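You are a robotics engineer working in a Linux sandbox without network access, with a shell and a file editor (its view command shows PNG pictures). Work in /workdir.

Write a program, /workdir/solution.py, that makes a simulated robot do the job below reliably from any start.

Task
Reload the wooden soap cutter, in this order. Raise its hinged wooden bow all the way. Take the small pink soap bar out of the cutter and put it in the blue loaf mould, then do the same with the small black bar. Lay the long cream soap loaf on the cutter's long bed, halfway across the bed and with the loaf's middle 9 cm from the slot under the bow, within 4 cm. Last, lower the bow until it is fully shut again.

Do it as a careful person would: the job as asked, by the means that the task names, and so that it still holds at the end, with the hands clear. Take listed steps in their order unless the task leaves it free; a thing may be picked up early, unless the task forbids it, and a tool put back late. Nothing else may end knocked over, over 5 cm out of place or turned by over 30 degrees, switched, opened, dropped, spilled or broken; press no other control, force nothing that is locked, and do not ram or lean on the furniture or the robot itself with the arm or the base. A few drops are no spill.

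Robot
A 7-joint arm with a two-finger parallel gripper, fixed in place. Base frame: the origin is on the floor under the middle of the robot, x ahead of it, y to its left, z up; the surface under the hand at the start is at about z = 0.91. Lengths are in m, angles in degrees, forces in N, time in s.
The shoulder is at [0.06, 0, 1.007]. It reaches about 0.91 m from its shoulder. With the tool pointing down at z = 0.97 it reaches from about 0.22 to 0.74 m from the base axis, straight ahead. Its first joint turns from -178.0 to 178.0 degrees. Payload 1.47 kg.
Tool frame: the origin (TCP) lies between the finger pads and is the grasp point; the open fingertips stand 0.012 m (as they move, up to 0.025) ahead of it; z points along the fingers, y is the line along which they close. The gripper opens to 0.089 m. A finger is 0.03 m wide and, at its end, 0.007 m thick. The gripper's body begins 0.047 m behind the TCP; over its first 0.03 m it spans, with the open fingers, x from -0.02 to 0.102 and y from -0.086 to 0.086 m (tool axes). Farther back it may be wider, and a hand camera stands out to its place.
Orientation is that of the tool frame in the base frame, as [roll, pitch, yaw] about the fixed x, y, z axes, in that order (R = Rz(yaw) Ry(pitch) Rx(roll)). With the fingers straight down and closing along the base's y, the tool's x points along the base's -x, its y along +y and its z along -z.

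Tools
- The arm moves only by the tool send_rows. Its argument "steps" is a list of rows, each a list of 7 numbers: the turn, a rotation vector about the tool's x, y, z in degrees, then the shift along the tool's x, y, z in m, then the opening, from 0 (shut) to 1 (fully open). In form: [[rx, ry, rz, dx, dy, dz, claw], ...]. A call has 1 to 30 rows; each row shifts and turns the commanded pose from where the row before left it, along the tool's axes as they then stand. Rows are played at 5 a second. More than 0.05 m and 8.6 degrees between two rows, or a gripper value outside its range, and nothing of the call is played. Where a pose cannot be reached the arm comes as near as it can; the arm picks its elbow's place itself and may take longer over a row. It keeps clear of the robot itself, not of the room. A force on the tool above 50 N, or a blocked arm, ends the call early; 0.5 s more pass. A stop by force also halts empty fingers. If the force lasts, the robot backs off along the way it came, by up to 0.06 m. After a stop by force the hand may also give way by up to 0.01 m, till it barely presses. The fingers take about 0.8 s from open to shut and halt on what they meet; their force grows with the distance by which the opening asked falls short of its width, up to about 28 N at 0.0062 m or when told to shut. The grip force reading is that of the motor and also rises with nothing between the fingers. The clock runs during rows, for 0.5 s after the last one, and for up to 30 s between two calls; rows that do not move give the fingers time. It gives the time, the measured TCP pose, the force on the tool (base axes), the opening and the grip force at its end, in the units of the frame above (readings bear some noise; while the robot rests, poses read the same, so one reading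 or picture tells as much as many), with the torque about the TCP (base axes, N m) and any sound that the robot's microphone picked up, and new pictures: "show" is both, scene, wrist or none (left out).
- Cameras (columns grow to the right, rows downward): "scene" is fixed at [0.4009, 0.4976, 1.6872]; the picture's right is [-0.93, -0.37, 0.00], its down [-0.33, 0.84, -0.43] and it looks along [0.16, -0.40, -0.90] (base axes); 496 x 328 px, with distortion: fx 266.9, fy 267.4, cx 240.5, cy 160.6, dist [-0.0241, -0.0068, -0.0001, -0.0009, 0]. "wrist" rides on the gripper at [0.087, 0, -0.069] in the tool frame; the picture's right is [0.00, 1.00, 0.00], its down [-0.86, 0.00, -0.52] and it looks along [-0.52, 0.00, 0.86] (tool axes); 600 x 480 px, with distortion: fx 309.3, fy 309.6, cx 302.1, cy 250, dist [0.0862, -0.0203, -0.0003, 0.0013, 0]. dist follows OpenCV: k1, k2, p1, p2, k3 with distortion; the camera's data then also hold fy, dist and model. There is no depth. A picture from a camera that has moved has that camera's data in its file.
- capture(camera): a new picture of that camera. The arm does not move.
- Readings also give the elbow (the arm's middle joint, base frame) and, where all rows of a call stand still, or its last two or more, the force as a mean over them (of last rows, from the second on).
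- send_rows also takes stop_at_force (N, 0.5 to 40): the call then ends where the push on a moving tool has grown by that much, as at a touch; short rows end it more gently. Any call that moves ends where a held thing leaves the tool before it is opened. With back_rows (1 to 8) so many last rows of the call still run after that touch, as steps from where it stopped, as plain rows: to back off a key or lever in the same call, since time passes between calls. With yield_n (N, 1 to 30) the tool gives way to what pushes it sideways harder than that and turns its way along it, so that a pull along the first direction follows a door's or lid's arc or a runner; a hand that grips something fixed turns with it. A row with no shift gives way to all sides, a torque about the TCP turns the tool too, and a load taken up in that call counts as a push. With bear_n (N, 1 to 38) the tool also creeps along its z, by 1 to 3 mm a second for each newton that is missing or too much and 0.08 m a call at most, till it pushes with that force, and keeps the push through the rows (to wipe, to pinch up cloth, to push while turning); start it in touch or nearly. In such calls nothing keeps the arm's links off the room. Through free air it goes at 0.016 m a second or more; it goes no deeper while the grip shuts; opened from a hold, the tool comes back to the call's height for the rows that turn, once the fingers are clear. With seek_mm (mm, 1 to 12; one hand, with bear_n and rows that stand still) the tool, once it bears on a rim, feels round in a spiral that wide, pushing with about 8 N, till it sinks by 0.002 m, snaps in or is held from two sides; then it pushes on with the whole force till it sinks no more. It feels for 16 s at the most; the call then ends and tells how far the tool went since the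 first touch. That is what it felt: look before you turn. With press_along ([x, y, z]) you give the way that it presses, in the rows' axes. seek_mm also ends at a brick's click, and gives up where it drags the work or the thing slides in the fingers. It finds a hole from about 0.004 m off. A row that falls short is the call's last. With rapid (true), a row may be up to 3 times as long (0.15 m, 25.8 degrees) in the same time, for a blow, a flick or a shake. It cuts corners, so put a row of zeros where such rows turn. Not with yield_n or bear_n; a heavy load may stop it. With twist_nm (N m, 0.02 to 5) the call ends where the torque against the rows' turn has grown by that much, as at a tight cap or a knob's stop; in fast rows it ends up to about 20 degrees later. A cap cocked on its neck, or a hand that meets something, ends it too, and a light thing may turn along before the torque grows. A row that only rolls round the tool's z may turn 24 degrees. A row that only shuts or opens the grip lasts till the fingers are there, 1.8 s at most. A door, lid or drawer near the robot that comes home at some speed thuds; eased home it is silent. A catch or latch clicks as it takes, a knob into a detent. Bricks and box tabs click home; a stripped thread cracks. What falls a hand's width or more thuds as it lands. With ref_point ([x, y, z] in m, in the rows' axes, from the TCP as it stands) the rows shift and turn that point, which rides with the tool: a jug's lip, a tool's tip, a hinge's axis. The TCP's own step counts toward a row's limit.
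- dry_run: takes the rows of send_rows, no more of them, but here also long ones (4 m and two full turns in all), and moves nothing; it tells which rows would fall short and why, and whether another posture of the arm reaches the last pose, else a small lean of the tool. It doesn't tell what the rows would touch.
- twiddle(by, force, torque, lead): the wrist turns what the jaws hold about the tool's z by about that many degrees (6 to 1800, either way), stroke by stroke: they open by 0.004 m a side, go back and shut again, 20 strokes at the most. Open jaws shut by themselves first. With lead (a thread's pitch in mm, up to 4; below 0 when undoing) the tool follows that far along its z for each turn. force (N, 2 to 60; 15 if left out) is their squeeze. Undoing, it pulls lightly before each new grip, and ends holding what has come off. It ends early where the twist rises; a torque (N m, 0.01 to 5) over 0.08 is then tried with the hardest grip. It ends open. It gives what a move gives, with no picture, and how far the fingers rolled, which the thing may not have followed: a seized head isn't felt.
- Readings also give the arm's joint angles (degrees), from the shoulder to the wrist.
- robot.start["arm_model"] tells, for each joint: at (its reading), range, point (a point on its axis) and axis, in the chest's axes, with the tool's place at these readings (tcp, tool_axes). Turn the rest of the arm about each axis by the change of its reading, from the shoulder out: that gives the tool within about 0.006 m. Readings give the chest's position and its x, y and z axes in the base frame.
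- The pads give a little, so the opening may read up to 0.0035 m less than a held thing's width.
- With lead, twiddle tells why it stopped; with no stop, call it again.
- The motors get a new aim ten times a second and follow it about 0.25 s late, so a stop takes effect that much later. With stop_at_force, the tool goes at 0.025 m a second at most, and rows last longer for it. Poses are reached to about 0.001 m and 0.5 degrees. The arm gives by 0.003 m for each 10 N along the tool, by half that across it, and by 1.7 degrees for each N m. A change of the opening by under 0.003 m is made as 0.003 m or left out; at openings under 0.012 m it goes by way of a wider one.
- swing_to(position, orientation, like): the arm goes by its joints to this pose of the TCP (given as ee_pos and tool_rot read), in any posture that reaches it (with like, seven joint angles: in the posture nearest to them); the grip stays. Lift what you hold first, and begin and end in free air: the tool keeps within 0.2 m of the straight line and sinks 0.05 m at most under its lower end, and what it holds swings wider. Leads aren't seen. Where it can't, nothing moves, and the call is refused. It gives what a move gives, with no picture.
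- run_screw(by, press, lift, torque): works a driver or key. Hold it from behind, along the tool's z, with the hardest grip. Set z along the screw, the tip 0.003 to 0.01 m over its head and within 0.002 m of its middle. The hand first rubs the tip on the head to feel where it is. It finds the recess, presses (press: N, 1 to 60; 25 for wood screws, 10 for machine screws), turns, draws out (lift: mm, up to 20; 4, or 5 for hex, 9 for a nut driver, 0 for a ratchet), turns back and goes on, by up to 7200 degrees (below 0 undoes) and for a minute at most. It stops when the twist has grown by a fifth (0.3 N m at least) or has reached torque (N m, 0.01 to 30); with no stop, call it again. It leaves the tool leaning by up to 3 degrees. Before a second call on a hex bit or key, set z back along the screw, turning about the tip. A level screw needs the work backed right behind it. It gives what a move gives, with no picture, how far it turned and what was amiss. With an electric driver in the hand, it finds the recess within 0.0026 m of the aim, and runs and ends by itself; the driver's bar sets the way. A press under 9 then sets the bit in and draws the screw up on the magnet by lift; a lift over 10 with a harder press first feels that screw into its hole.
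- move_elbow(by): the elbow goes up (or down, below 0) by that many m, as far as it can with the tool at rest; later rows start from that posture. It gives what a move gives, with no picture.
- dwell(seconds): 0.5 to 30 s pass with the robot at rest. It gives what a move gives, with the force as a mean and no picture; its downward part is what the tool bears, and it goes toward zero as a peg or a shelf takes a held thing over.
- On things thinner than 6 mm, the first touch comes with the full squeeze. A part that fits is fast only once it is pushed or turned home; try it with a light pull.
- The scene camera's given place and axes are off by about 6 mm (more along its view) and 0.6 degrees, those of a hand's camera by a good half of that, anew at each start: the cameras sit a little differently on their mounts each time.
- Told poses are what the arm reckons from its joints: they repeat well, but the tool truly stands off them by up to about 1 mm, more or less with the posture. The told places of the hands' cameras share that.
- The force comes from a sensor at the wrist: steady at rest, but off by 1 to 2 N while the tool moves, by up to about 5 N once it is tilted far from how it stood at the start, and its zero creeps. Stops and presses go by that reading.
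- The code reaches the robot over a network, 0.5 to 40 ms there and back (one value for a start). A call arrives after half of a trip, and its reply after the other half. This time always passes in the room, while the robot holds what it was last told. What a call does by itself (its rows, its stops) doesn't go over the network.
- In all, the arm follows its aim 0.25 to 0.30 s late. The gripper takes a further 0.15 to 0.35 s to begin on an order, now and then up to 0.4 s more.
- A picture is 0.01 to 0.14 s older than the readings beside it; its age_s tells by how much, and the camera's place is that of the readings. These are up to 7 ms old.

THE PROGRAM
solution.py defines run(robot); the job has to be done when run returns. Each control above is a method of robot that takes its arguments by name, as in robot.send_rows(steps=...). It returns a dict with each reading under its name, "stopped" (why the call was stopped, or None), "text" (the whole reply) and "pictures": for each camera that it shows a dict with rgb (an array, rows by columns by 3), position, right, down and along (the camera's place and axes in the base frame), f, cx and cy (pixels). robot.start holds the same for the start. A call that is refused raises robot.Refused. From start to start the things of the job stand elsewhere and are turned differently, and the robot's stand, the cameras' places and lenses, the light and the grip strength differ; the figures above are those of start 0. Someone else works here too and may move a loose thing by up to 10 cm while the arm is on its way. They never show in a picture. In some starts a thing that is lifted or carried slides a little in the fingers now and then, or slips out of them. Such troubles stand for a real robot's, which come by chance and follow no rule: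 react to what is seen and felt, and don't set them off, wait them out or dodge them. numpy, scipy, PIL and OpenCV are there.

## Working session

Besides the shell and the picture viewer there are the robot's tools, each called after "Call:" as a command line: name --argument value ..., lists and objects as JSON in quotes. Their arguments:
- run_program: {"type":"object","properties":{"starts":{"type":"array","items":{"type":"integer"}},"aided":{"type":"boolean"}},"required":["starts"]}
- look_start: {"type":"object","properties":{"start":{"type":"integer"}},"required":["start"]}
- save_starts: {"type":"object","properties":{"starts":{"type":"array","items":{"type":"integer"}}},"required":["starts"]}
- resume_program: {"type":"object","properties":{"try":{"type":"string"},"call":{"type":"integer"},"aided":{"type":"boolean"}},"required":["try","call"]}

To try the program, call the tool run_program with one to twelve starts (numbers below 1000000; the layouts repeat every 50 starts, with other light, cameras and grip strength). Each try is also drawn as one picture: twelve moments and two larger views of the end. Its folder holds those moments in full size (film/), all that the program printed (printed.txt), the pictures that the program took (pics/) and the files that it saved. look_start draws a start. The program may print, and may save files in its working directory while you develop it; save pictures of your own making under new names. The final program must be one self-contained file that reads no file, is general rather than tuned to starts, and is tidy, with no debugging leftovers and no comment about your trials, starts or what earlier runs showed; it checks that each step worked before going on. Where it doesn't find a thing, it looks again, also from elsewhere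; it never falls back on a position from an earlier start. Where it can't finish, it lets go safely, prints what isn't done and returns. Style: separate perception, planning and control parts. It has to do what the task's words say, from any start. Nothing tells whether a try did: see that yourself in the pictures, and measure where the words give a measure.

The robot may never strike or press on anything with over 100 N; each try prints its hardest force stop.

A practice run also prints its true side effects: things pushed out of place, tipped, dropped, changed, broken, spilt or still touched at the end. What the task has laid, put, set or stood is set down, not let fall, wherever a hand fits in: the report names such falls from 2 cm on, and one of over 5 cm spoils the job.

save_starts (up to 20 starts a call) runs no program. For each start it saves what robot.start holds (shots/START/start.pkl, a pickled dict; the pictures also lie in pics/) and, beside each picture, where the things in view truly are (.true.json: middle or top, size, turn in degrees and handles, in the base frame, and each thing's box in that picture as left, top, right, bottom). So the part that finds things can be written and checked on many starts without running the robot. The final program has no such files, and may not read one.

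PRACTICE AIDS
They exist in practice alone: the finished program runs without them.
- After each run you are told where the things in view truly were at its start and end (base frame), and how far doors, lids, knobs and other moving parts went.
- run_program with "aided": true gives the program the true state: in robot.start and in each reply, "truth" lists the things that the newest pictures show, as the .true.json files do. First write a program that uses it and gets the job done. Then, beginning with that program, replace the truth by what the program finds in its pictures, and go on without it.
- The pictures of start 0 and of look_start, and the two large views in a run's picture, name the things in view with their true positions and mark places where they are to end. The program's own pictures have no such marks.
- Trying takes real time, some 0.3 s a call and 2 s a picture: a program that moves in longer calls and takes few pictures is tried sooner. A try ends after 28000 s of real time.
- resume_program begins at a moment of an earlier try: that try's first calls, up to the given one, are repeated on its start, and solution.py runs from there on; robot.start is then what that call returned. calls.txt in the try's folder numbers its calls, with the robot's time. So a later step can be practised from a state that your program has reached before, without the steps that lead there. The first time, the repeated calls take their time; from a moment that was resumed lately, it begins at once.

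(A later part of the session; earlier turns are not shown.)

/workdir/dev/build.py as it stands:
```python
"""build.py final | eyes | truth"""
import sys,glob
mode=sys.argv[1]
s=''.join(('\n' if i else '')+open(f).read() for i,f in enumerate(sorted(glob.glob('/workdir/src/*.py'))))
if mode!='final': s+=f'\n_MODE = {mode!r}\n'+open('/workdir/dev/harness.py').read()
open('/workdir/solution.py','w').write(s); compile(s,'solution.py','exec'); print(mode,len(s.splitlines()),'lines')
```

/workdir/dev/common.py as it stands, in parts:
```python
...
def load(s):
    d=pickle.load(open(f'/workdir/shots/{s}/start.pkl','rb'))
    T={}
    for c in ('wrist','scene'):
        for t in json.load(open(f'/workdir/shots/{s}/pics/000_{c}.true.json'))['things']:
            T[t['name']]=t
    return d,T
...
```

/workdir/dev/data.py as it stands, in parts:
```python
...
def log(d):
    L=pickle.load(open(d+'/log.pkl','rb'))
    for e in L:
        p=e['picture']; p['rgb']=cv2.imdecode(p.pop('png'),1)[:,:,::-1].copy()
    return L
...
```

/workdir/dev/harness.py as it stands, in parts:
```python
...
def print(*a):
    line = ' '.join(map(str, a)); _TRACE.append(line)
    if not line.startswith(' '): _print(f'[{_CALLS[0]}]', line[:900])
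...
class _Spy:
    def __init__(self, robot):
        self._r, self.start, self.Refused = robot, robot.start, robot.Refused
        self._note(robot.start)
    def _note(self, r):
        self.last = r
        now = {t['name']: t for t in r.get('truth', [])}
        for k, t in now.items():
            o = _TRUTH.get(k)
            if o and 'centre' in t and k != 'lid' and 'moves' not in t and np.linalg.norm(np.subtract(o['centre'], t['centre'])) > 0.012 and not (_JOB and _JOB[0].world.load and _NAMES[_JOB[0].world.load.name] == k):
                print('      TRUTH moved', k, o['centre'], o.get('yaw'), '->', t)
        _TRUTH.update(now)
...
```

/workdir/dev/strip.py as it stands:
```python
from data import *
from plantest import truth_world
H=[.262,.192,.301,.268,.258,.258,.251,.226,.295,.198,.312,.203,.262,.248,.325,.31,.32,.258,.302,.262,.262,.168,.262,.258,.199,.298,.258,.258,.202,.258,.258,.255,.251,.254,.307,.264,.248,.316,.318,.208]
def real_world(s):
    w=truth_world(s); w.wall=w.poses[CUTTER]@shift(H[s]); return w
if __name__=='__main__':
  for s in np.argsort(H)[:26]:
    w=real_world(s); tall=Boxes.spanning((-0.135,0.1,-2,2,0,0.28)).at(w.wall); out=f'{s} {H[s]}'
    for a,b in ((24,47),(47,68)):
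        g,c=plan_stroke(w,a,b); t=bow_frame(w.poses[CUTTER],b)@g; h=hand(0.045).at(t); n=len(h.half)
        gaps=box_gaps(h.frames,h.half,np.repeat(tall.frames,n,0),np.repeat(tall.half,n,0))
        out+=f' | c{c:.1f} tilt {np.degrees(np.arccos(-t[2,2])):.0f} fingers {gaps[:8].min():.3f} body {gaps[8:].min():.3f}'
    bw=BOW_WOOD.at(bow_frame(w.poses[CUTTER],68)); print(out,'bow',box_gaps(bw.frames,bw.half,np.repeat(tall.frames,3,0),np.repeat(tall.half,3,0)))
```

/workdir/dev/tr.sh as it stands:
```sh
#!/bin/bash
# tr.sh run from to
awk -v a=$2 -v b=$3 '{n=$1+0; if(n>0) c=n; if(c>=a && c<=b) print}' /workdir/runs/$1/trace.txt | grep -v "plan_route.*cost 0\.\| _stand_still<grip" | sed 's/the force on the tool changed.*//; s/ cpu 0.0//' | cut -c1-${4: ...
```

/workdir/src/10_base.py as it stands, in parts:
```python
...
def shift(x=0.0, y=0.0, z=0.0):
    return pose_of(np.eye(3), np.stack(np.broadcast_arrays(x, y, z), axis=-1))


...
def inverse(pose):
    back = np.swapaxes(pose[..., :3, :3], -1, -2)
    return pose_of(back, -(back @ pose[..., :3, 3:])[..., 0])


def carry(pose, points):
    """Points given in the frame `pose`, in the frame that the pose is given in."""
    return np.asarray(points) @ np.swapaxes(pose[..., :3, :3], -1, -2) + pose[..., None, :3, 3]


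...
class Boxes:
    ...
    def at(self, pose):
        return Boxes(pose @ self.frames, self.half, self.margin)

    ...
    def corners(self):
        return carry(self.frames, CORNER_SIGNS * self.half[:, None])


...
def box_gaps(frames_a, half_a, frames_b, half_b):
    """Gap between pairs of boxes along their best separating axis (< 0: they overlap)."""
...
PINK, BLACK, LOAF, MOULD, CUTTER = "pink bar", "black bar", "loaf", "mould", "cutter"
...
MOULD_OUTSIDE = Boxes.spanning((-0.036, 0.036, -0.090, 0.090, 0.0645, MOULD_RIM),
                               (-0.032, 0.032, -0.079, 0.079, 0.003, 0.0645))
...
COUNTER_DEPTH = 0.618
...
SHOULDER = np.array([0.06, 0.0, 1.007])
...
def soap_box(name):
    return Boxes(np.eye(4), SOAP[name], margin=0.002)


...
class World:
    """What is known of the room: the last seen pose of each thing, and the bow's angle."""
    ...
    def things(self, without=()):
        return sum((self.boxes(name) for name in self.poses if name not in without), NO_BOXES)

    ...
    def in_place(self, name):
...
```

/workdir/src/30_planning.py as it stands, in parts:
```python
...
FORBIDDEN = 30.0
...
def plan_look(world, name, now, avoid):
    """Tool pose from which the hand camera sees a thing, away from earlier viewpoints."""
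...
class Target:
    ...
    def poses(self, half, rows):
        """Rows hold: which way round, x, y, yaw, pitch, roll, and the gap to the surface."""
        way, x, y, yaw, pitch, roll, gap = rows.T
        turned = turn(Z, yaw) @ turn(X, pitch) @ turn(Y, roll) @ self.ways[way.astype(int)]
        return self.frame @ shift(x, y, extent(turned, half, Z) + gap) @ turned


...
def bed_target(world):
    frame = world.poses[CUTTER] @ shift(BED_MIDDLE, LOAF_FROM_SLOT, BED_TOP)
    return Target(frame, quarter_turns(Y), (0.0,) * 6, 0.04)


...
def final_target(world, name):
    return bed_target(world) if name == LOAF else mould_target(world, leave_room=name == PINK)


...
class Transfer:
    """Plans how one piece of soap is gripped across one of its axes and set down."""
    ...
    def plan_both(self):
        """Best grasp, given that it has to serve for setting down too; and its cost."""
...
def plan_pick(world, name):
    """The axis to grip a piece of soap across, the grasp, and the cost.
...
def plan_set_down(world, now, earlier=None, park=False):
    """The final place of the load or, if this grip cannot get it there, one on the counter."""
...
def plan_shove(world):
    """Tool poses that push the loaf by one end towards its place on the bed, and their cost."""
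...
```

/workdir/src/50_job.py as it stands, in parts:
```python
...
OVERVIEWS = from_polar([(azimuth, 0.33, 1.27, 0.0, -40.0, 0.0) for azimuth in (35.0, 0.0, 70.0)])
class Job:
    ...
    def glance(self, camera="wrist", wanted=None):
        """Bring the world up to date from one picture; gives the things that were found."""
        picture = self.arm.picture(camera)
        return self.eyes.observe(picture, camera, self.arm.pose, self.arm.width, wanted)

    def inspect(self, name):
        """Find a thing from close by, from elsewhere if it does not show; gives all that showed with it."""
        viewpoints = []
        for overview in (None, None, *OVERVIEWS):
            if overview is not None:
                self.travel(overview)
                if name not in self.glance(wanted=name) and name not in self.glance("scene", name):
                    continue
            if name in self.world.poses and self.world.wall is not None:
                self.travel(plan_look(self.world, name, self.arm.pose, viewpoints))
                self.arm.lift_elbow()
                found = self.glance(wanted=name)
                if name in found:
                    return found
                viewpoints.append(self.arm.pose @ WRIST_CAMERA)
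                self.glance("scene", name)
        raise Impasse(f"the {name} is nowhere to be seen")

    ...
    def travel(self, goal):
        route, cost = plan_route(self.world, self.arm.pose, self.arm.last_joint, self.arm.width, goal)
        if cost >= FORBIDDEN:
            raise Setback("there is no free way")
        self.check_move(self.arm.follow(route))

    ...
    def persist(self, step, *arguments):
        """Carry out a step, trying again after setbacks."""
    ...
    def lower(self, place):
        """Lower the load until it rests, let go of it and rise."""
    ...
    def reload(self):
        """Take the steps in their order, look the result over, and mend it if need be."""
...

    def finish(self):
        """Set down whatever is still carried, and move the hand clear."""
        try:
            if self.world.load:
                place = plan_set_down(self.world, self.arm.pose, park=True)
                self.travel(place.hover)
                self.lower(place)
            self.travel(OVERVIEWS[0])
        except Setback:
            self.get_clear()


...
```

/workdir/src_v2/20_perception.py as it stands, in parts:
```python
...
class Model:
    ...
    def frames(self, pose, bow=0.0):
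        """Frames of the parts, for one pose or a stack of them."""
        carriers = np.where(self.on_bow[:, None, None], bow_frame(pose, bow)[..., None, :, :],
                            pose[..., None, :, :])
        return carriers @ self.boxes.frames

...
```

```bash
cd /workdir && python3 dev/build.py eyes && cd dev && cat data.py | head -30 && cat > relapse.py <<'E'
import sys,glob,pickle
from data import *
n=0
for f in sorted(glob.glob('/workdir/runs/01[2-9]*/log.pkl')):
    L=pickle.load(open(f,'rb')); seen=False
    for e in L:
        w=World(shift(0,0,3)); w.poses=e['after']['poses']
        if e['before']['load'] and e['before']['load'][0]==LOAF: seen=True; continue
        if seen and e['who']=='approach' and e['wanted']==CUTTER:
            n+=1
            if not w.in_place(LOAF): print(f,e['call'])
print(n)
E
python3 relapse.py
cat > shovetest.py <<'E'
from data import *
from strip import real_world
import time
for s in (26,0,13,29,21,35):
    w=real_world(s); w.bow=68.0; w.poses.pop(PINK); w.poses.pop(BLACK); out=f'{s}:'
    for x,y in ((0.021,0.047),(0.031,0.01),(0.03,0.09),(0.031,-0.02),(0.02,-0.05),(0.03,-0.085),(0.0,-0.05),(0,0.05),(0.01,0.05),(-0.03,-0.06)):
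        w.poses[LOAF]=bed_target(w).frame@shift(x,y,0.029)
        pick=plan_pick(w,LOAF)[2]; p,c=plan_shove(w)
        out+=f' [{pick:.0f} | {c:.1f} t{np.degrees(np.arccos(-p[0,2,2])):.0f}]'
    print(out,flush=True)
E
python3 shovetest.py
```

```text
eyes 1676 lines
import pickle,glob,re,os,sys
import numpy as np, cv2
SRC=''.join(open(f).read() for f in sorted(glob.glob('/workdir/src/[123]*.py')))
exec(compile(SRC,'SRC','exec'))
np.set_printoptions(precision=3,suppress=True,linewidth=220)
_h=open('/workdir/dev/harness.py').read()
exec(_h[_h.index('_NAMES ='):_h.index('class _Spy')])
def runs(pat='*'):
    return [d for d in sorted(glob.glob(f'/workdir/runs/{pat}')) if os.path.exists(d+'/log.pkl') and int(os.path.basename(d)[:3])>=9]
def log(d):
    L=pickle.load(open(d+'/log.pkl','rb'))
    for e in L:
        p=e['picture']; p['rgb']=cv2.imdecode(p.pop('png'),1)[:,:,::-1].copy()
    return L
def cam_of(p): return pose_of(np.array([p['right'],p['down'],p['along']],float).T,p['position'])
def world_of(snap):
    w=World(shift(5,5,5)); w.poses={k:v.copy() for k,v in snap['poses'].items()}; w.bow=snap['bow']; w.wall=snap['wall']
    if snap['load']: w.load=Load(*snap['load'])
    return w
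__all__=[k for k in dir() if not k.startswith('__')]
/workdir/runs/015_start26/log.pkl 161
/workdir/runs/015_start26/log.pkl 170
/workdir/runs/015_start26/log.pkl 179
124
26: [42 | 0.1 t6] [40 | 0.8 t14] [41 | 0.0 t10] [40 | 1.1 t41] [41 | 1.3 t35] [51 | 1.7 t33] [1 | 1.0 t33] [0 | 0.0 t10] [2 | 0.0 t10] [0 | 0.5 t31]
0: [42 | 0.1 t6] [40 | 0.8 t14] [41 | 0.0 t10] [40 | 1.1 t41] [41 | 1.3 t35] [51 | 1.7 t33] [1 | 1.0 t33] [0 | 0.0 t10] [2 | 0.0 t10] [0 | 0.5 t31]
13: [42 | 0.1 t6] [40 | 0.8 t14] [41 | 0.2 t9] [40 | 1.1 t41] [41 | 1.3 t35] [51 | 1.7 t33] [1 | 1.0 t33] [0 | 0.0 t9] [2 | 0.0 t8] [0 | 0.5 t31]
29: [42 | 0.1 t6] [40 | 0.8 t14] [41 | 0.2 t10] [40 | 1.1 t41] [41 | 1.3 t35] [50 | 1.6 t33] [1 | 1.0 t33] [0 | 0.0 t9] [2 | 0.0 t7] [0 | 0.5 t31]
21: [42 | 0.1 t6] [40 | 0.8 t14] [41 | 0.2 t9] [40 | 1.1 t41] [41 | 1.3 t35] [50 | 1.7 t33] [1 | 1.0 t33] [0 | 0.0 t9] [2 | 0.0 t7] [0 | 0.5 t31]
35: [42 | 0.2 t10] [40 | 0.8 t14] [41 | 0.6 t15] [40 | 1.1 t41] [41 | 1.3 t35] [50 | 1.7 t33] [1 | 1.0 t33] [0 | 0.1 t7] [2 | 0.2 t9] [0 | 0.5 t31]
```

Call:
resume_program --try "015_start26" --call 194 --aided true

```text
start 26: the program ran to its end; ended at 402 s after 0 calls; force stops 0; side effects: none; picture: runs/016_start26/film.png
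truly, at the start (base frame, m): cutter bow middle [0.45, 0.326, 1.029], turned to -0.0 degrees (shut 0.0, open 68.0); pink clay soap bar middle [0.399, 0.356, 0.985], turned -135.0 degrees; silicone loaf mould middle [0.155, 0.672, 0.945], turned -121.0 degrees; charcoal soap bar middle [0.343, 0.412, 0.985], turned -135.0 degrees; oat soap loaf middle [0.01, 0.479, 0.939], turned -47.0 degrees; soap cutter bed top [0.399, 0.356, 0.956], turned -45.0 degrees; wing nut middle [0.513, 0.269, 0.964], turned to 0.0 degrees (shut 0.0, open 360.0)
truly, at the end (base frame, m): cutter bow middle [0.539, 0.417, 1.059], turned to 67.6 degrees (shut 0.0, open 68.0); pink clay soap bar middle [0.174, 0.703, 0.944], turned -32.0 degrees; silicone loaf mould middle [0.155, 0.672, 0.945], turned -121.0 degrees; charcoal soap bar middle [0.136, 0.643, 0.944], turned 146.0 degrees; oat soap loaf middle [0.361, 0.439, 0.985], turned -45.0 degrees; soap cutter bed top [0.4, 0.357, 0.956], turned -45.0 degrees; wooden soap cutter middle [0.396, 0.376, 0.968], turned -45.0 degrees; distilled water bottle cap middle [0.537, 0.594, 1.075], turned -45.0 degrees; wing nut middle [0.514, 0.27, 0.964], turned to 0.0 degrees (shut 0.0, open 360.0); lid middle [0.438, 0.693, 1.177], turned -45.0 degrees; distilled water bottle middle [0.537, 0.594, 0.995], turned -45.0 degrees; sunflower oil bottle middle [0.438, 0.693, 1.046], turned -45.0 degrees; caustic soda tub cap middle [0.637, 0.493, 0.99], turned -45.0 degrees; caustic soda tub middle [0.637, 0.493, 0.952], turned -45.0 degrees; olive oil bottle middle [0.339, 0.792, 1.054], turned -45.0 degrees
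truly, parts that move: cutter bow turns from 0 (shut) to 68 (open) degrees: -0 at the start, -0 to 67.7 on the way, 67.6 at the end; wing nut turns from 0 (shut) to 360 (open) degrees: 0 at the start, 0 to 0 on the way, 0 at the end; microwave door turns from 0 (shut) to 100 (open) degrees: 0 at the start, 0 to 0 on the way, 0 at the end; dial turns from 0 (shut) to 355 (open) degrees: 0 at the start, 0 to 0 on the way, 0 at the end
[0] Traceback (most recent call last):
  File "solution.py", line 1673, in run
    try: _run(_SPY[0])
         ~~~~^^^^^^^^^
  File "solution.py", line 1552, in run
    job = Job(robot)
  File "solution.py", line 1668, in _job_init
    def _job_init(self, robot): _init(self, robot); _JOB[:] = [self]
                                ~~~~~^^^^^^^^^^^^^
  File "solution.py", line 1297, in __init__
    self.world = World(shift(*robot.start["pictures"]["scene"]["position"]))
                              ~~~~~~~~~~~~~~~~~~~~~~~^^^^^^^^^
KeyError: 'scene'
```

```bash
cd /workdir && python3 - <<'E'
p='dev/harness.py'; s=open(p).read()
s=s.replace("""        self._note(robot.start)
""","""        if 'scene' not in (self.start.get('pictures') or {}):
            self.start = robot.capture(camera='scene')
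            if 'ee_pos' not in self.start: self.start = dict(robot.start, pictures=self.start['pictures'])
        self._note(self.start)
""",1)
open(p,'w').write(s)
E
python3 dev/build.py eyes
```

```text
eyes 1679 lines
```

Call:
resume_program --try "015_start26" --call 194 --aided true

```text
start 26: the program ran to its end; ended at 510 s after 45 calls; force stops 0; side effects: none; picture: runs/017_start26/film.png
truly, at the start (base frame, m): cutter bow middle [0.45, 0.326, 1.029], turned to -0.0 degrees (shut 0.0, open 68.0); pink clay soap bar middle [0.399, 0.356, 0.985], turned -135.0 degrees; silicone loaf mould middle [0.155, 0.672, 0.945], turned -121.0 degrees; charcoal soap bar middle [0.343, 0.412, 0.985], turned -135.0 degrees; oat soap loaf middle [0.01, 0.479, 0.939], turned -47.0 degrees; soap cutter bed top [0.399, 0.356, 0.956], turned -45.0 degrees; wing nut middle [0.513, 0.269, 0.964], turned to 0.0 degrees (shut 0.0, open 360.0)
truly, at the end (base frame, m): cutter bow middle [0.54, 0.418, 1.058], turned to 68.0 degrees (shut 0.0, open 68.0); pink clay soap bar middle [0.174, 0.703, 0.944], turned -32.0 degrees; silicone loaf mould middle [0.155, 0.672, 0.945], turned -121.0 degrees; charcoal soap bar middle [0.136, 0.643, 0.944], turned 146.0 degrees; oat soap loaf middle [0.361, 0.439, 0.985], turned -45.0 degrees; soap cutter bed top [0.4, 0.357, 0.956], turned -45.0 degrees; wing nut middle [0.514, 0.27, 0.964], turned to 0.0 degrees (shut 0.0, open 360.0); wooden soap cutter middle [0.396, 0.376, 0.968], turned -45.0 degrees
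truly, parts that move: cutter bow turns from 0 (shut) to 68 (open) degrees: -0 at the start, -0 to 68 on the way, 68 at the end; wing nut turns from 0 (shut) to 360 (open) degrees: 0 at the start, 0 to 0 on the way, 0 at the end; microwave door turns from 0 (shut) to 100 (open) degrees: 0 at the start, 0 to 0 on the way, 0 at the end; dial turns from 0 (shut) to 355 (open) degrees: 0 at the start, 0 to 0 on the way, 0 at the end
[43] Stopped, as the pink bar is nowhere to be seen. Not done: move the pink bar to the mould; move the black bar to the mould; move the loaf to the cutter; shut the bow.
```

```bash
cd /workdir && python3 - <<'E'
p='src/50_job.py'; s=open(p).read()
old=s[s.index("    def inspect(self, name):"):s.index("                if name not in self.glance(wanted=name) and")]
new='''    def lookouts(self):
        """Tool poses to search from: high over the counter, then over the mould and the cutter."""
        yield from OVERVIEWS
        for holder in (MOULD, CUTTER):
            if holder in self.world.poses and self.world.wall is not None:
                yield plan_look(self.world, holder, self.arm.pose, [])

    def inspect(self, name):
        """Find a thing from close by, from elsewhere if it does not show; gives all that showed with it."""
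        viewpoints = []
        for lookout in itertools.chain((None, None), self.lookouts()):
            if lookout is not None:
                self.travel(lookout)
'''
s=s.replace(old,new)
open(p,'w').write(s)
E
python3 dev/build.py eyes
```

```text
eyes 1686 lines
```

Call:
resume_program --try "015_start26" --call 194 --aided true

```text
start 26: the program ran to its end; ended at 648 s after 112 calls; force stops 0; side effects: none; picture: runs/018_start26/film.png
truly, at the start (base frame, m): cutter bow middle [0.45, 0.326, 1.029], turned to -0.0 degrees (shut 0.0, open 68.0); pink clay soap bar middle [0.399, 0.356, 0.985], turned -135.0 degrees; silicone loaf mould middle [0.155, 0.672, 0.945], turned -121.0 degrees; charcoal soap bar middle [0.343, 0.412, 0.985], turned -135.0 degrees; oat soap loaf middle [0.01, 0.479, 0.939], turned -47.0 degrees; soap cutter bed top [0.399, 0.356, 0.956], turned -45.0 degrees; wing nut middle [0.513, 0.269, 0.964], turned to 0.0 degrees (shut 0.0, open 360.0)
truly, at the end (base frame, m): cutter bow middle [0.452, 0.329, 1.029], turned to -0.0 degrees (shut 0.0, open 68.0); pink clay soap bar middle [0.174, 0.703, 0.944], turned -32.0 degrees; silicone loaf mould middle [0.155, 0.672, 0.945], turned -121.0 degrees; charcoal soap bar middle [0.136, 0.643, 0.944], turned 146.0 degrees; oat soap loaf middle [0.391, 0.405, 0.985], turned -44.0 degrees; soap cutter bed top [0.402, 0.357, 0.956], turned -44.0 degrees; wing nut middle [0.516, 0.272, 0.964], turned to 0.0 degrees (shut 0.0, open 360.0); wooden soap cutter middle [0.397, 0.377, 0.968], turned -44.0 degrees
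truly, parts that move: cutter bow turns from 0 (shut) to 68 (open) degrees: -0 at the start, -0 to 68 on the way, -0 at the end; wing nut turns from 0 (shut) to 360 (open) degrees: 0 at the start, 0 to 0 on the way, 0 at the end; microwave door turns from 0 (shut) to 100 (open) degrees: 0 at the start, 0 to 0 on the way, 0 at the end; dial turns from 0 (shut) to 355 (open) degrees: 0 at the start, 0 to 0 on the way, 0 at the end
[110] The cutter is reloaded.
```

```bash
cd /workdir && dev/tr.sh 018_start26 15 110 230
```

```text
    15 see wrist in inspect want mould: mould[-1 1 0 -0d] bow 64.3/67.6 cpu 0.7
  16 t438.8 travel<inspect<persist n12 p[0.3462, 0.4007, 1.1371] F[-0.9, -0.1, -0.4] w0.0889 q[57, -15, -5, 113, 8, 59, -22] e[0.05, -0.02, 1.3] 
    17 see wrist in inspect want loaf: cutter[-1 1 -0 -0d] loaf[-1 1 1 0d] bow 64.3/67.6 cpu 1.7
  18 t443.2 travel<inspect<turn_bow n7 p[0.3921, 0.3338, 1.2586] F[-0.7, 0.1, -0.6] w0.0889 q[53, -12, -12, 88, 10, 82, -30] e[0.06, -0.01, 1.3] 
    19 see wrist in inspect want cutter: cutter[-2 2 -0 0d] loaf[-1 1 1 0d] bow 67.7/67.6 cpu 2.5
    plan_stroke: cost 2.1 cpu 0.2
  20 t448.2 grip<grip_bow<turn_bow n1 p[0.3918, 0.3342, 1.2584] F[-0.9, -0.1, -0.6] w0.0378 q[53, -12, -12, 88, 10, 82, -30] e[0.06, -0.01, 1.3] mean force: [-0.85, 0.02, -0.47]
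  21 t450.1 travel<approach<grip_bow n7 p[0.5248, 0.3923, 1.2056] F[-1.0, -0.3, -0.5] w0.0382 q[49, 3, -11, 88, 8, 56, -9] e[0.11, 0.04, 1.3] 
    22 see wrist in approach want cutter: cutter[-0 3 -0 0d] bow 67.7/67.6 cpu 1.0
  23 t452.8 slide<reach_for<grip_bow n2 p[0.5272, 0.3949, 1.2006] F[-0.8, -0.1, -0.2] w0.0382 q[49, 4, -11, 88, 9, 56, -10] e[0.11, 0.04, 1.3] 
  24 t456.4 feel_towards<reach_for<grip_bow n14 p[0.5462, 0.4185, 1.1547] F[-0.9, 0.1, -0.1] w0.0378 q[49, 8, -10, 90, 10, 49, -10] e[0.13, 0.06, 1.29] 
  25 t457.7 grip<reach_for<grip_bow n1 p[0.5465, 0.4182, 1.1546] F[0.0, -0.9, -0.1] w0.0179 q[49, 8, -10, 90, 9, 49, -10] e[0.13, 0.06, 1.29] mean force: [-0.42, -0.29, -0.19]
  26 t458.9 swing_bow<bow_to_stop<turn_bow n3 p[0.5469, 0.4181, 1.1544] F[-1.9, -2.7, -0.1] w0.0179 q[49, 8, -10, 90, 9, 49, -10] e[0.13, 0.06, 1.29] mean force: [-2.01, -2.83, -0.15]
  27 t460.0 swing_bow<bow_to_stop<turn_bow n3 p[0.5469, 0.4182, 1.1544] F[-1.9, -2.6, 0.0] w0.0179 q[49, 8, -10, 90, 9, 49, -10] e[0.13, 0.06, 1.29] mean force: [-1.84, -2.68, -0.11]
  28 t461.1 swing_bow<bow_to_stop<turn_bow n3 p[0.548, 0.4198, 1.1542] F[-3.4, -4.0, -0.2] w0.0179 q[49, 9, -10, 88, 10, 50, -10] e[0.13, 0.07, 1.29] mean force: [-3.28, -4.02, -0.06]
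  29 t462.3 swing_bow<bow_to_stop<turn_bow n3 p[0.5493, 0.4215, 1.1542] F[-4.5, -4.6, 0.3] w0.0179 q[48, 10, -10, 87, 10, 52, -10] e[0.14, 0.07, 1.29] mean force: [-4.58, -4.64, 0.32]
  30 t464.1 grip<turn_bow<persist n1 p[0.5493, 0.4215, 1.1543] F[-1.0, -0.2, -0.6] w0.0374 q[48, 10, -10, 87, 10, 52, -10] e[0.14, 0.07, 1.29] mean force: [-0.89, -0.46, -0.66]
  31 t465.6 slide<turn_bow<persist n5 p[0.5294, 0.3978, 1.2043] F[-0.9, -0.3, -0.5] w0.0374 q[48, 5, -10, 85, 8, 59, -9] e[0.12, 0.05, 1.29] 
  32 t467.8 travel<inspect<turn_bow n8 p[0.3794, 0.3475, 1.253] F[-0.7, -0.2, -0.6] w0.0374 q[50, -20, -2, 102, -1, 67, 4] e[0.03, -0.04, 1.3] 
    33 see wrist in inspect want cutter: cutter[-1 2 -0 -0d] loaf[-1 2 1 0d] mould[-1 1 0 -0d] bow 68.0/68.0 cpu 1.8
  34 t474.1 travel<inspect<is_in_place n16 p[0.1183, 0.6226, 1.1042] F[-0.4, -0.4, -0.4] w0.0374 q[73, 14, 19, 84, -21, 64, 44] e[0.08, 0.12, 1.28] 
    35 see wrist in inspect want mould: mould[-1 1 0 -0d] bow 68.0/68.0 cpu 0.8
  36 t480.0 travel<inspect<is_in_place n19 p[0.3313, 0.1897, 1.2709] F[-0.6, 0.6, -0.5] w0.0374 q[50, -50, -6, 122, -12, 68, 10] e[-0.06, -0.15, 1.23] 
    37 see wrist in inspect want pink bar: cutter[-1 2 -0 -0d] loaf[-1 2 1 0d] bow 68.0/68.0 cpu 2.6
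    38 see scene in inspect want pink bar: bow 68.0/68.0 cpu 2.2
  39 t488.6 travel<inspect<is_in_place n9 p[0.3894, -0.0004, 1.2703] F[-0.5, -0.3, -0.3] w0.0374 q[31, -53, -12, 122, -24, 72, 20] e[-0.11, -0.12, 1.23] 
    40 see wrist in inspect want pink bar: bow 68.0/68.0 cpu 1.4
    41 see scene in inspect want pink bar: bow 68.0/68.0 cpu 2.4
  42 t497.5 travel<inspect<is_in_place n15 p[0.1728, 0.3086, 1.2705] F[-0.9, -0.2, -0.3] w0.0374 q[69, -50, 0, 123, 0, 68, 0] e[-0.01, -0.18, 1.23] 
    43 see wrist in inspect want pink bar: cutter[-1 2 -0 -0d] loaf[-1 2 1 0d] mould[-1 1 0 -0d] bow 68.0/68.0 cpu 2.9
    44 see scene in inspect want pink bar: bow 68.0/68.0 cpu 2.0
  45 t507.1 travel<inspect<is_in_place n13 p[0.1342, 0.6143, 1.1026] F[-0.8, -0.1, -0.3] w0.0374 q[70, 9, 16, 93, -10, 54, 17] e[0.08, 0.09, 1.29] 
    46 see wrist in inspect want pink bar: mould[-1 1 0 -0d] pink bar[-0 0 0 -1d] bow 68.0/68.0 cpu 0.8
  47 t510.0 travel<inspect<is_in_place n4 p[0.1593, 0.6597, 1.0946] F[-0.7, 0.1, -0.4] w0.0374 q[73, 19, 12, 81, -10, 56, 15] e[0.09, 0.14, 1.27] 
    48 see wrist in inspect want pink bar: mould[-1 1 0 -0d] pink bar[-1 0 0 -0d] bow 68.0/68.0 cpu 0.5
  49 t512.7 travel<inspect<is_in_place n4 p[0.1357, 0.6154, 1.1027] F[-0.6, -0.1, -0.5] w0.0374 q[73, 10, 13, 91, -9, 56, 16] e[0.08, 0.1, 1.29] 
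    50 see wrist in inspect want mould: mould[-1 1 0 -0d] pink bar[-1 0 0 -0d] bow 68.0/68.0 cpu 0.7
  51 t518.4 travel<inspect<is_in_place n19 p[0.3294, 0.1887, 1.2706] F[-0.6, -0.4, -0.3] w0.0374 q[49, -51, -6, 123, -10, 68, 9] e[-0.06, -0.15, 1.23] 
    52 see wrist in inspect want black bar: cutter[-1 2 -0 -0d] loaf[-1 2 1 0d] bow 68.0/68.0 cpu 2.3
    53 see scene in inspect want black bar: black bar[0 -6 -0 6d] bow 68.0/68.0 cpu 1.8
  54 t528.5 travel<inspect<is_in_place n19 p[0.1096, 0.6114, 1.0867] F[-0.8, -0.5, -0.3] w0.0374 q[59, 11, 38, 97, -41, 58, 69] e[0.08, 0.1, 1.29] 
    55 see wrist in inspect want black bar: black bar[-1 1 0 0d] mould[-1 2 0 0d] pink bar[-0 0 0 -0d] bow 68.0/68.0 cpu 1.0
  56 t533.8 travel<inspect<is_in_place n15 p[0.3768, 0.3511, 1.2543] F[-0.6, 0.0, -0.6] w0.0374 q[43, -19, 5, 101, 0, 67, 3] e[0.02, -0.03, 1.3] 
    57 see wrist in inspect want cutter: cutter[-0 2 -0 -0d] loaf[0 2 1 -0d] bow 67.9/68.0 cpu 1.1
  58 t537.7 travel<inspect<is_in_place n7 p[0.3335, 0.4149, 1.1309] F[-0.8, -0.1, 0.0] w0.0374 q[44, -19, 14, 121, -3, 48, 14] e[0.02, -0.02, 1.3] 
    59 see wrist in inspect want loaf: cutter[-0 1 -0 -0d] loaf[-1 2 1 -0d] bow 67.9/68.0 cpu 0.9
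    plan_pick: axis 0 cost 40.6 tilt 0 cpu 2.4
  60 t543.1 grip<shove_loaf<move_soap n1 p[0.3335, 0.4146, 1.1302] F[-0.9, -0.3, -0.3] w0.025 q[44, -19, 13, 121, -3, 48, 14] e[0.02, -0.03, 1.3] mean force: [-0.84, -0.29, -0.28]
  61 t547.2 travel<approach<shove_loaf n18 p[0.2812, 0.5166, 1.0748] F[-0.7, -0.2, -0.2] w0.025 q[49, 18, 25, 78, -13, 85, 119] e[0.13, 0.12, 1.27] 
    62 see wrist in approach want loaf: loaf[-0 0 0 -0d] bow 67.9/68.0 cpu 1.1
  63 t552.9 feel_towards<shove_loaf<move_soap n15 p[0.2811, 0.5171, 1.0136] F[-0.9, -0.3, -0.1] w0.025 q[48, 18, 25, 89, -13, 75, 120] e[0.13, 0.11, 1.27] 
      TRUTH moved oat soap loaf [0.362, 0.439, 0.985] -44.0 -> {'name': 'oat soap loaf', 'centre': [0.391, 0.405, 0.985], 'size': [0.158, 0.052, 0.058], 'yaw': -44.0, 'tilt': 0, 'foot_top_z': [0.956, 1.014]}
  64 t556.8 feel_towards<shove_loaf<move_soap n15 p[0.3185, 0.4684, 1.0144] F[-1.6, 1.3, 0.5] w0.025 q[43, 11, 23, 98, -10, 72, 112] e[0.12, 0.08, 1.29] 
  65 t558.7 feel_towards<shove_loaf<move_soap n7 p[0.3084, 0.4792, 1.0127] F[-1.0, 0.1, -0.1] w0.025 q[44, 12, 23, 96, -11, 72, 115] e[0.12, 0.09, 1.28] 
  66 t562.5 feel_towards<shove_loaf<move_soap n15 p[0.299, 0.4894, 1.0738] F[-0.9, -0.1, -0.3] w0.025 q[46, 13, 24, 84, -10, 83, 115] e[0.12, 0.1, 1.28] 
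  67 t566.3 travel<inspect<is_in_place n16 p[0.3808, 0.3651, 1.2613] F[-0.2, -0.3, -0.6] w0.025 q[36, -13, 14, 92, -5, 74, 18] e[0.04, -0.0, 1.3] 
    68 see wrist in inspect want cutter: cutter[0 2 -0 -0d] loaf[-0 3 0 -1d] mould[-1 2 0 0d] bow 68.0/68.0 cpu 1.2
  69 t569.5 travel<inspect<turn_bow n3 p[0.3809, 0.3633, 1.2594] F[-0.8, -0.2, -0.5] w0.025 q[36, -14, 13, 94, -4, 73, 16] e[0.03, -0.0, 1.3] 
    70 see wrist in inspect want cutter: cutter[1 2 -0 -0d] loaf[0 2 0 -1d] mould[-1 2 0 0d] bow 67.9/68.0 cpu 1.2
    plan_stroke: cost 1.3 cpu 0.2
  71 t572.8 grip<grip_bow<turn_bow n1 p[0.3808, 0.3634, 1.2594] F[-0.7, -0.2, -0.5] w0.0374 q[36, -14, 13, 94, -4, 73, 16] e[0.03, -0.0, 1.3] mean force: [-0.73, -0.17, -0.52]
  72 t574.9 travel<approach<grip_bow n8 p[0.5395, 0.4072, 1.1965] F[-1.0, -0.3, -0.2] w0.0374 q[32, 19, 10, 62, 1, 78, -5] e[0.18, 0.08, 1.27] 
    73 see wrist in approach want cutter: cutter[-1 2 -0 -0d] bow 67.9/68.0 cpu 0.9
  74 t577.5 slide<reach_for<grip_bow n2 p[0.5389, 0.4089, 1.1922] F[-0.8, -0.1, -0.4] w0.0374 q[32, 18, 10, 64, 2, 77, -5] e[0.18, 0.08, 1.27] 
  75 t581.2 feel_towards<reach_for<grip_bow n14 p[0.5509, 0.4242, 1.1397] F[-1.0, -0.8, -1.0] w0.0374 q[32, 20, 10, 71, 1, 69, -5] e[0.18, 0.09, 1.27] 
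  76 t582.8 grip<reach_for<grip_bow n1 p[0.551, 0.424, 1.14] F[-0.9, 0.0, -0.4] w0.0179 q[32, 20, 10, 71, 1, 69, -5] e[0.18, 0.09, 1.27] mean force: [-0.92, -0.15, -0.39]
  77 t586.6 swing_bow<turn_bow<persist n16 p[0.5012, 0.3731, 1.1463] F[1.8, -0.4, 0.4] w0.0179 q[29, -9, 9, 116, 16, 32, -18] e[0.06, 0.01, 1.3] mean force: [1.91, -0.65, 0.28]
  78 t588.0 grip<turn_bow<persist n1 p[0.5006, 0.3731, 1.1457] F[-1.1, -0.3, -0.6] w0.0374 q[29, -9, 9, 115, 16, 33, -17] e[0.06, 0.01, 1.3] mean force: [-0.02, -0.29, -0.31]
  79 t589.7 slide<turn_bow<persist n6 p[0.4737, 0.343, 1.1902] F[-0.8, 0.1, -0.9] w0.0374 q[29, -17, 8, 116, 16, 40, -18] e[0.03, -0.01, 1.3] 
    plan_stroke: cost 0.0 cpu 0.2
  80 t590.6 grip<grip_bow<turn_bow n1 p[0.4738, 0.3431, 1.19] F[-0.8, 0.0, -0.8] w0.0374 q[29, -17, 8, 116, 16, 40, -18] e[0.03, -0.01, 1.3] mean force: [-0.77, 0.01, -0.87]
  81 t593.0 travel<approach<grip_bow n7 p[0.498, 0.3671, 1.1911] F[-0.8, -0.3, -0.6] w0.0374 q[29, 12, 11, 69, 2, 86, -6] e[0.15, 0.06, 1.28] 
    82 see wrist in approach want cutter: cutter[0 1 -0 -0d] bow 47.7/47.1 cpu 0.9
  83 t595.5 slide<reach_for<grip_bow n2 p[0.5, 0.37, 1.1864] F[-0.9, -0.2, -0.4] w0.0374 q[30, 14, 11, 67, 1, 86, -6] e[0.16, 0.07, 1.28] 
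  84 t599.1 feel_towards<reach_for<grip_bow n14 p[0.5075, 0.3806, 1.1329] F[-1.0, -0.2, -0.6] w0.0374 q[29, 13, 11, 78, 1, 77, -6] e[0.16, 0.07, 1.28] 
  85 t600.4 grip<reach_for<grip_bow n1 p[0.5073, 0.3807, 1.1319] F[-0.4, -1.3, -0.7] w0.0179 q[29, 13, 11, 78, 1, 76, -7] e[0.15, 0.06, 1.28] mean force: [-0.72, -0.43, -0.69]
  86 t604.6 swing_bow<turn_bow<persist n18 p[0.4583, 0.33, 1.1135] F[2.7, -0.1, -0.6] w0.0179 q[32, -18, 6, 127, 16, 35, -19] e[0.02, -0.02, 1.3] mean force: [2.82, 0.07, -0.54]
  87 t605.9 grip<turn_bow<persist n1 p[0.457, 0.33, 1.1141] F[-0.6, -0.3, -0.6] w0.0374 q[32, -18, 6, 126, 15, 36, -19] e[0.02, -0.02, 1.3] mean force: [0.33, -0.08, -1.17]
  88 t607.4 slide<turn_bow<persist n5 p[0.4338, 0.3025, 1.1618] F[-0.8, -0.2, -0.8] w0.0374 q[31, -25, 4, 124, 15, 45, -19] e[-0.01, -0.04, 1.29] 
    plan_stroke: cost 0.0 cpu 0.2
  89 t608.3 grip<grip_bow<turn_bow n1 p[0.4335, 0.3024, 1.1618] F[-1.1, -0.3, -0.8] w0.0374 q[31, -25, 4, 124, 15, 45, -19] e[-0.01, -0.04, 1.29] mean force: [-1.09, -0.35, -0.83]
  90 t610.1 travel<approach<grip_bow n6 p[0.4482, 0.3168, 1.1704] F[-1.1, 0.0, -0.6] w0.0374 q[29, -5, 7, 93, 5, 78, -11] e[0.08, 0.02, 1.3] 
    91 see wrist in approach want cutter: cutter[0 1 0 -0d] loaf[-0 2 1 -0d] bow 24.0/24.1 cpu 0.8
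  92 t612.5 slide<reach_for<grip_bow n2 p[0.4502, 0.3193, 1.1668] F[-1.1, 0.0, -0.1] w0.0374 q[29, -4, 8, 93, 5, 78, -10] e[0.08, 0.02, 1.3] 
  93 t616.3 feel_towards<reach_for<grip_bow n14 p[0.4574, 0.3295, 1.1129] F[-1.0, -0.4, -0.3] w0.0374 q[30, -4, 8, 101, 5, 69, -10] e[0.08, 0.02, 1.3] 
  94 t617.6 grip<reach_for<grip_bow n1 p[0.4578, 0.3293, 1.113] F[-0.5, -2.0, -0.3] w0.0179 q[30, -3, 8, 101, 5, 69, -11] e[0.09, 0.02, 1.3] mean force: [-0.68, -0.69, -0.4]
  95 t621.5 swing_bow<bow_to_stop<turn_bow n17 p[0.4216, 0.2921, 1.0743] F[2.3, -1.7, 0.3] w0.0179 q[32, -27, 5, 139, 16, 34, -22] e[-0.01, -0.04, 1.29] mean force: [2.41, -1.76, 0.13]
  96 t623.1 swing_bow<bow_to_stop<turn_bow n5 p[0.4167, 0.2874, 1.0665] F[2.5, -1.9, -0.4] w0.0179 q[33, -29, 4, 144, 19, 29, -24] e[-0.02, -0.05, 1.29] mean force: [2.72, -1.83, -0.21]
  97 t624.2 swing_bow<bow_to_stop<turn_bow n3 p[0.4157, 0.2864, 1.0651] F[3.5, -1.6, 0.8] w0.0179 q[34, -29, 4, 144, 19, 28, -24] e[-0.02, -0.05, 1.29] mean force: [3.69, -1.37, 0.6]
  98 t625.4 swing_bow<bow_to_stop<turn_bow n3 p[0.4156, 0.2863, 1.065] F[5.3, 0.0, 1.8] w0.0179 q[34, -30, 4, 145, 20, 27, -24] e[-0.02, -0.05, 1.29] mean force: [5.29, 0.08, 1.81]
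  99 t627.1 grip<turn_bow<persist n1 p[0.4156, 0.2864, 1.065] F[-1.1, 0.1, -0.6] w0.0374 q[34, -30, 4, 145, 19, 27, -24] e[-0.02, -0.05, 1.29] mean force: [-0.63, -0.04, -0.47]
  100 t628.6 slide<turn_bow<persist n5 p[0.3887, 0.2572, 1.1099] F[-0.9, -0.1, -0.8] w0.0374 q[32, -40, 2, 144, 18, 38, -23] e[-0.07, -0.07, 1.27] 
  101 t630.6 travel<inspect<turn_bow n7 p[0.3551, 0.3399, 1.2178] F[-0.8, -0.1, -0.6] w0.0374 q[28, -24, 16, 108, 8, 68, -2] e[-0.01, -0.02, 1.29] 
  102 t631.5 inspect<turn_bow<persist n0 p[0.3551, 0.3399, 1.2178] F[-0.8, 0.0, -0.6] w0.0374 q[28, -24, 16, 108, 8, 68, -2] e[-0.01, -0.02, 1.29] out of reach, approached as far as the arm can: row 1
    103 see wrist in inspect want cutter: cutter[-0 2 0 -0d] loaf[-1 2 0 -0d] bow 0.4/-0.0 cpu 0.7
  104 t636.5 travel<inspect<is_in_place n15 p[0.1162, 0.6272, 1.1054] F[-1.1, -0.1, -0.5] w0.0374 q[55, 21, 45, 80, -33, 70, 53] e[0.11, 0.14, 1.27] 
  105 t637.7 inspect<is_in_place<persist n0 p[0.1168, 0.6272, 1.106] F[-1.3, -0.1, -0.4] w0.0374 q[71, 17, 23, 80, -24, 68, 48] e[0.08, 0.13, 1.27] out of reach, approached as far as the arm can: row 1
    106 see wrist in inspect want mould: black bar[-1 0 -0 -0d] mould[-1 1 0 -0d] pink bar[-1 -0 0 -0d] bow 0.4/-0.0 cpu 0.3
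  107 t639.9 travel<inspect<is_in_place n3 p[0.118, 0.6275, 1.1055] F[-1.0, -0.1, -0.3] w0.0374 q[71, 17, 24, 80, -24, 68, 47] e[0.09, 0.13, 1.27] 
    108 see wrist in inspect want mould: black bar[-0 1 -0 -0d] mould[-1 2 0 -0d] pink bar[-1 0 0 -0d] bow 0.4/-0.0 cpu 0.3
  109 t644.6 travel<inspect<is_in_place n15 p[0.3614, 0.3375, 1.2214] F[-0.6, 0.1, -0.5] w0.0374 q[47, -18, 0, 101, 2, 74, -4] e[0.03, -0.03, 1.3] 
    110 see wrist in inspect want cutter: cutter[0 2 0 -0d] loaf[-0 2 0 -0d] bow 0.3/-0.0 cpu 0.7
The cutter is reloaded.
```

```bash
cd /workdir/dev && cat > movedtest.py <<'E'
from data import *
from strip import real_world
import sys
which=sys.argv[1]; rng=np.random.default_rng(1); bad=n=0
for s in range(40):
    for k in range(5):
        w=real_world(s); w.bow=68.0
        name=LOAF if which=='loaf' else MOULD
        while True:
            a=rng.uniform(0,2*np.pi); d=rng.uniform(0.05,0.1)
            p=shift(d*np.cos(a),d*np.sin(a))@w.poses[name]
            b=(soap_box(LOAF) if name==LOAF else MOULD_OUTSIDE).at(p); o=w.things(without=(name,))
            gap=min(box_gaps(np.repeat(b.frames[i:i+1],len(o.half),0),np.repeat(b.half[i:i+1],len(o.half),0),o.frames,o.half).min() for i in range(len(b.half)))
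            depth=-carry(inverse(w.wall),b.corners().reshape(-1,3))[:,0]
            if gap>0.004 and depth.max()<COUNTER_DEPTH and depth.min()>0.10: break
        w.poses[name]=p
        if name==LOAF:
            w.poses.pop(PINK); w.poses.pop(BLACK); c=plan_pick(w,LOAF)[2]
        else:
            c=min(Transfer(w,PINK,ax,final_target(w,PINK)).plan_both()[1] for ax in (0,1))
        n+=1
        if c>12: bad+=c>=FORBIDDEN; print(s,f'cost {c:.0f} gap {gap:.3f} wall {depth.min():.3f} reach {np.linalg.norm(p[:2,3]-SHOULDER[:2]):.2f}',flush=True)
print(which,bad,'of',n)
E
(OMP_NUM_THREADS=1 python3 movedtest.py loaf > /tmp/l.txt &) ; OMP_NUM_THREADS=1 timeout 560 python3 movedtest.py mould > /tmp/m.txt; cat /tmp/l.txt /tmp/m.txt; grep -H "TRUTH moved \(oat\|sili\)" ../runs/*/trace.txt | cut -c1-190
```

```text
33 cost 20 gap 0.061 wall 0.351 reach 0.71
loaf 0 of 200
5 cost 14 gap 0.089 wall 0.158 reach 0.87
5 cost 14 gap 0.036 wall 0.207 reach 0.85
13 cost 12 gap 0.095 wall 0.104 reach 0.85
25 cost 20 gap 0.171 wall 0.184 reach 0.88
25 cost 36 gap 0.201 wall 0.155 reach 0.91
25 cost 51 gap 0.217 wall 0.141 reach 0.93
../runs/010_start2/trace.txt:      TRUTH moved oat soap loaf [0.027, 0.481, 0.939] -128.0 -> {'name': 'oat soap loaf', 'centre': [0.065, 0.439, 0.939], 'size': [0.158, 0.052, 0.058], 'yaw': 
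../runs/012_start21/trace.txt:      TRUTH moved oat soap loaf [0.37, 0.103, 0.939] 119.0 -> {'name': 'oat soap loaf', 'centre': [0.447, 0.115, 0.939], 'size': [0.158, 0.052, 0.058], 'yaw': 1
../runs/013_start33/trace.txt:      TRUTH moved oat soap loaf [0.049, 0.675, 0.939] -154.0 -> {'name': 'oat soap loaf', 'centre': [-0.018, 0.649, 0.939], 'size': [0.158, 0.052, 0.058], 'yaw'
../runs/013_start9/trace.txt:      TRUTH moved silicone loaf mould [0.124, 0.627, 0.945] -64.0 -> {'name': 'silicone loaf mould', 'centre': [0.087, 0.613, 0.946], 'size': [0.18, 0.072, 0.07]
../runs/015_start20/trace.txt:      TRUTH moved oat soap loaf [0.07, 0.428, 0.939] 89.0 -> {'name': 'oat soap loaf', 'centre': [0.043, 0.49, 0.939], 'size': [0.158, 0.052, 0.058], 'yaw': 84.
../runs/015_start26/trace.txt:      TRUTH moved oat soap loaf [0.379, 0.391, 0.985] -45.0 -> {'name': 'oat soap loaf', 'centre': [0.361, 0.439, 0.985], 'size': [0.158, 0.052, 0.058], 'yaw': 
../runs/018_start26/trace.txt:      TRUTH moved oat soap loaf [0.362, 0.439, 0.985] -44.0 -> {'name': 'oat soap loaf', 'centre': [0.391, 0.405, 0.985], 'size': [0.158, 0.052, 0.058], 'yaw': 
```

```bash
cd /workdir && python3 - <<'E'
p='src/50_job.py'; s=open(p).read()
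old=s[s.index("    def finish(self):"):]
new='''    def give_up(self):
        """Set down whatever is still carried, and move the hand clear."""
        if self.world.load:
            place = plan_set_down(self.world, self.arm.pose, park=True)
            self.travel(place.hover)
            self.lower(place)
        self.travel(OVERVIEWS[0])


def run(robot):
    job = Job(robot)
    try:
        job.reload()
        print("The cutter is reloaded.")
    except (Impasse, robot.Refused) as reason:
        undone = "; ".join(step[0] for step in job.steps) or "the last check"
        print(f"Stopped, as {reason}. Not done: {undone}.")
        try:
            job.persist(job.give_up)
        except (Impasse, robot.Refused) as reason:
            print(f"The hand is not clear, as {reason}.")
'''
s=s.replace(old,new)
open(p,'w').write(s)
E
python3 dev/build.py eyes
```

```text
eyes 1686 lines
```

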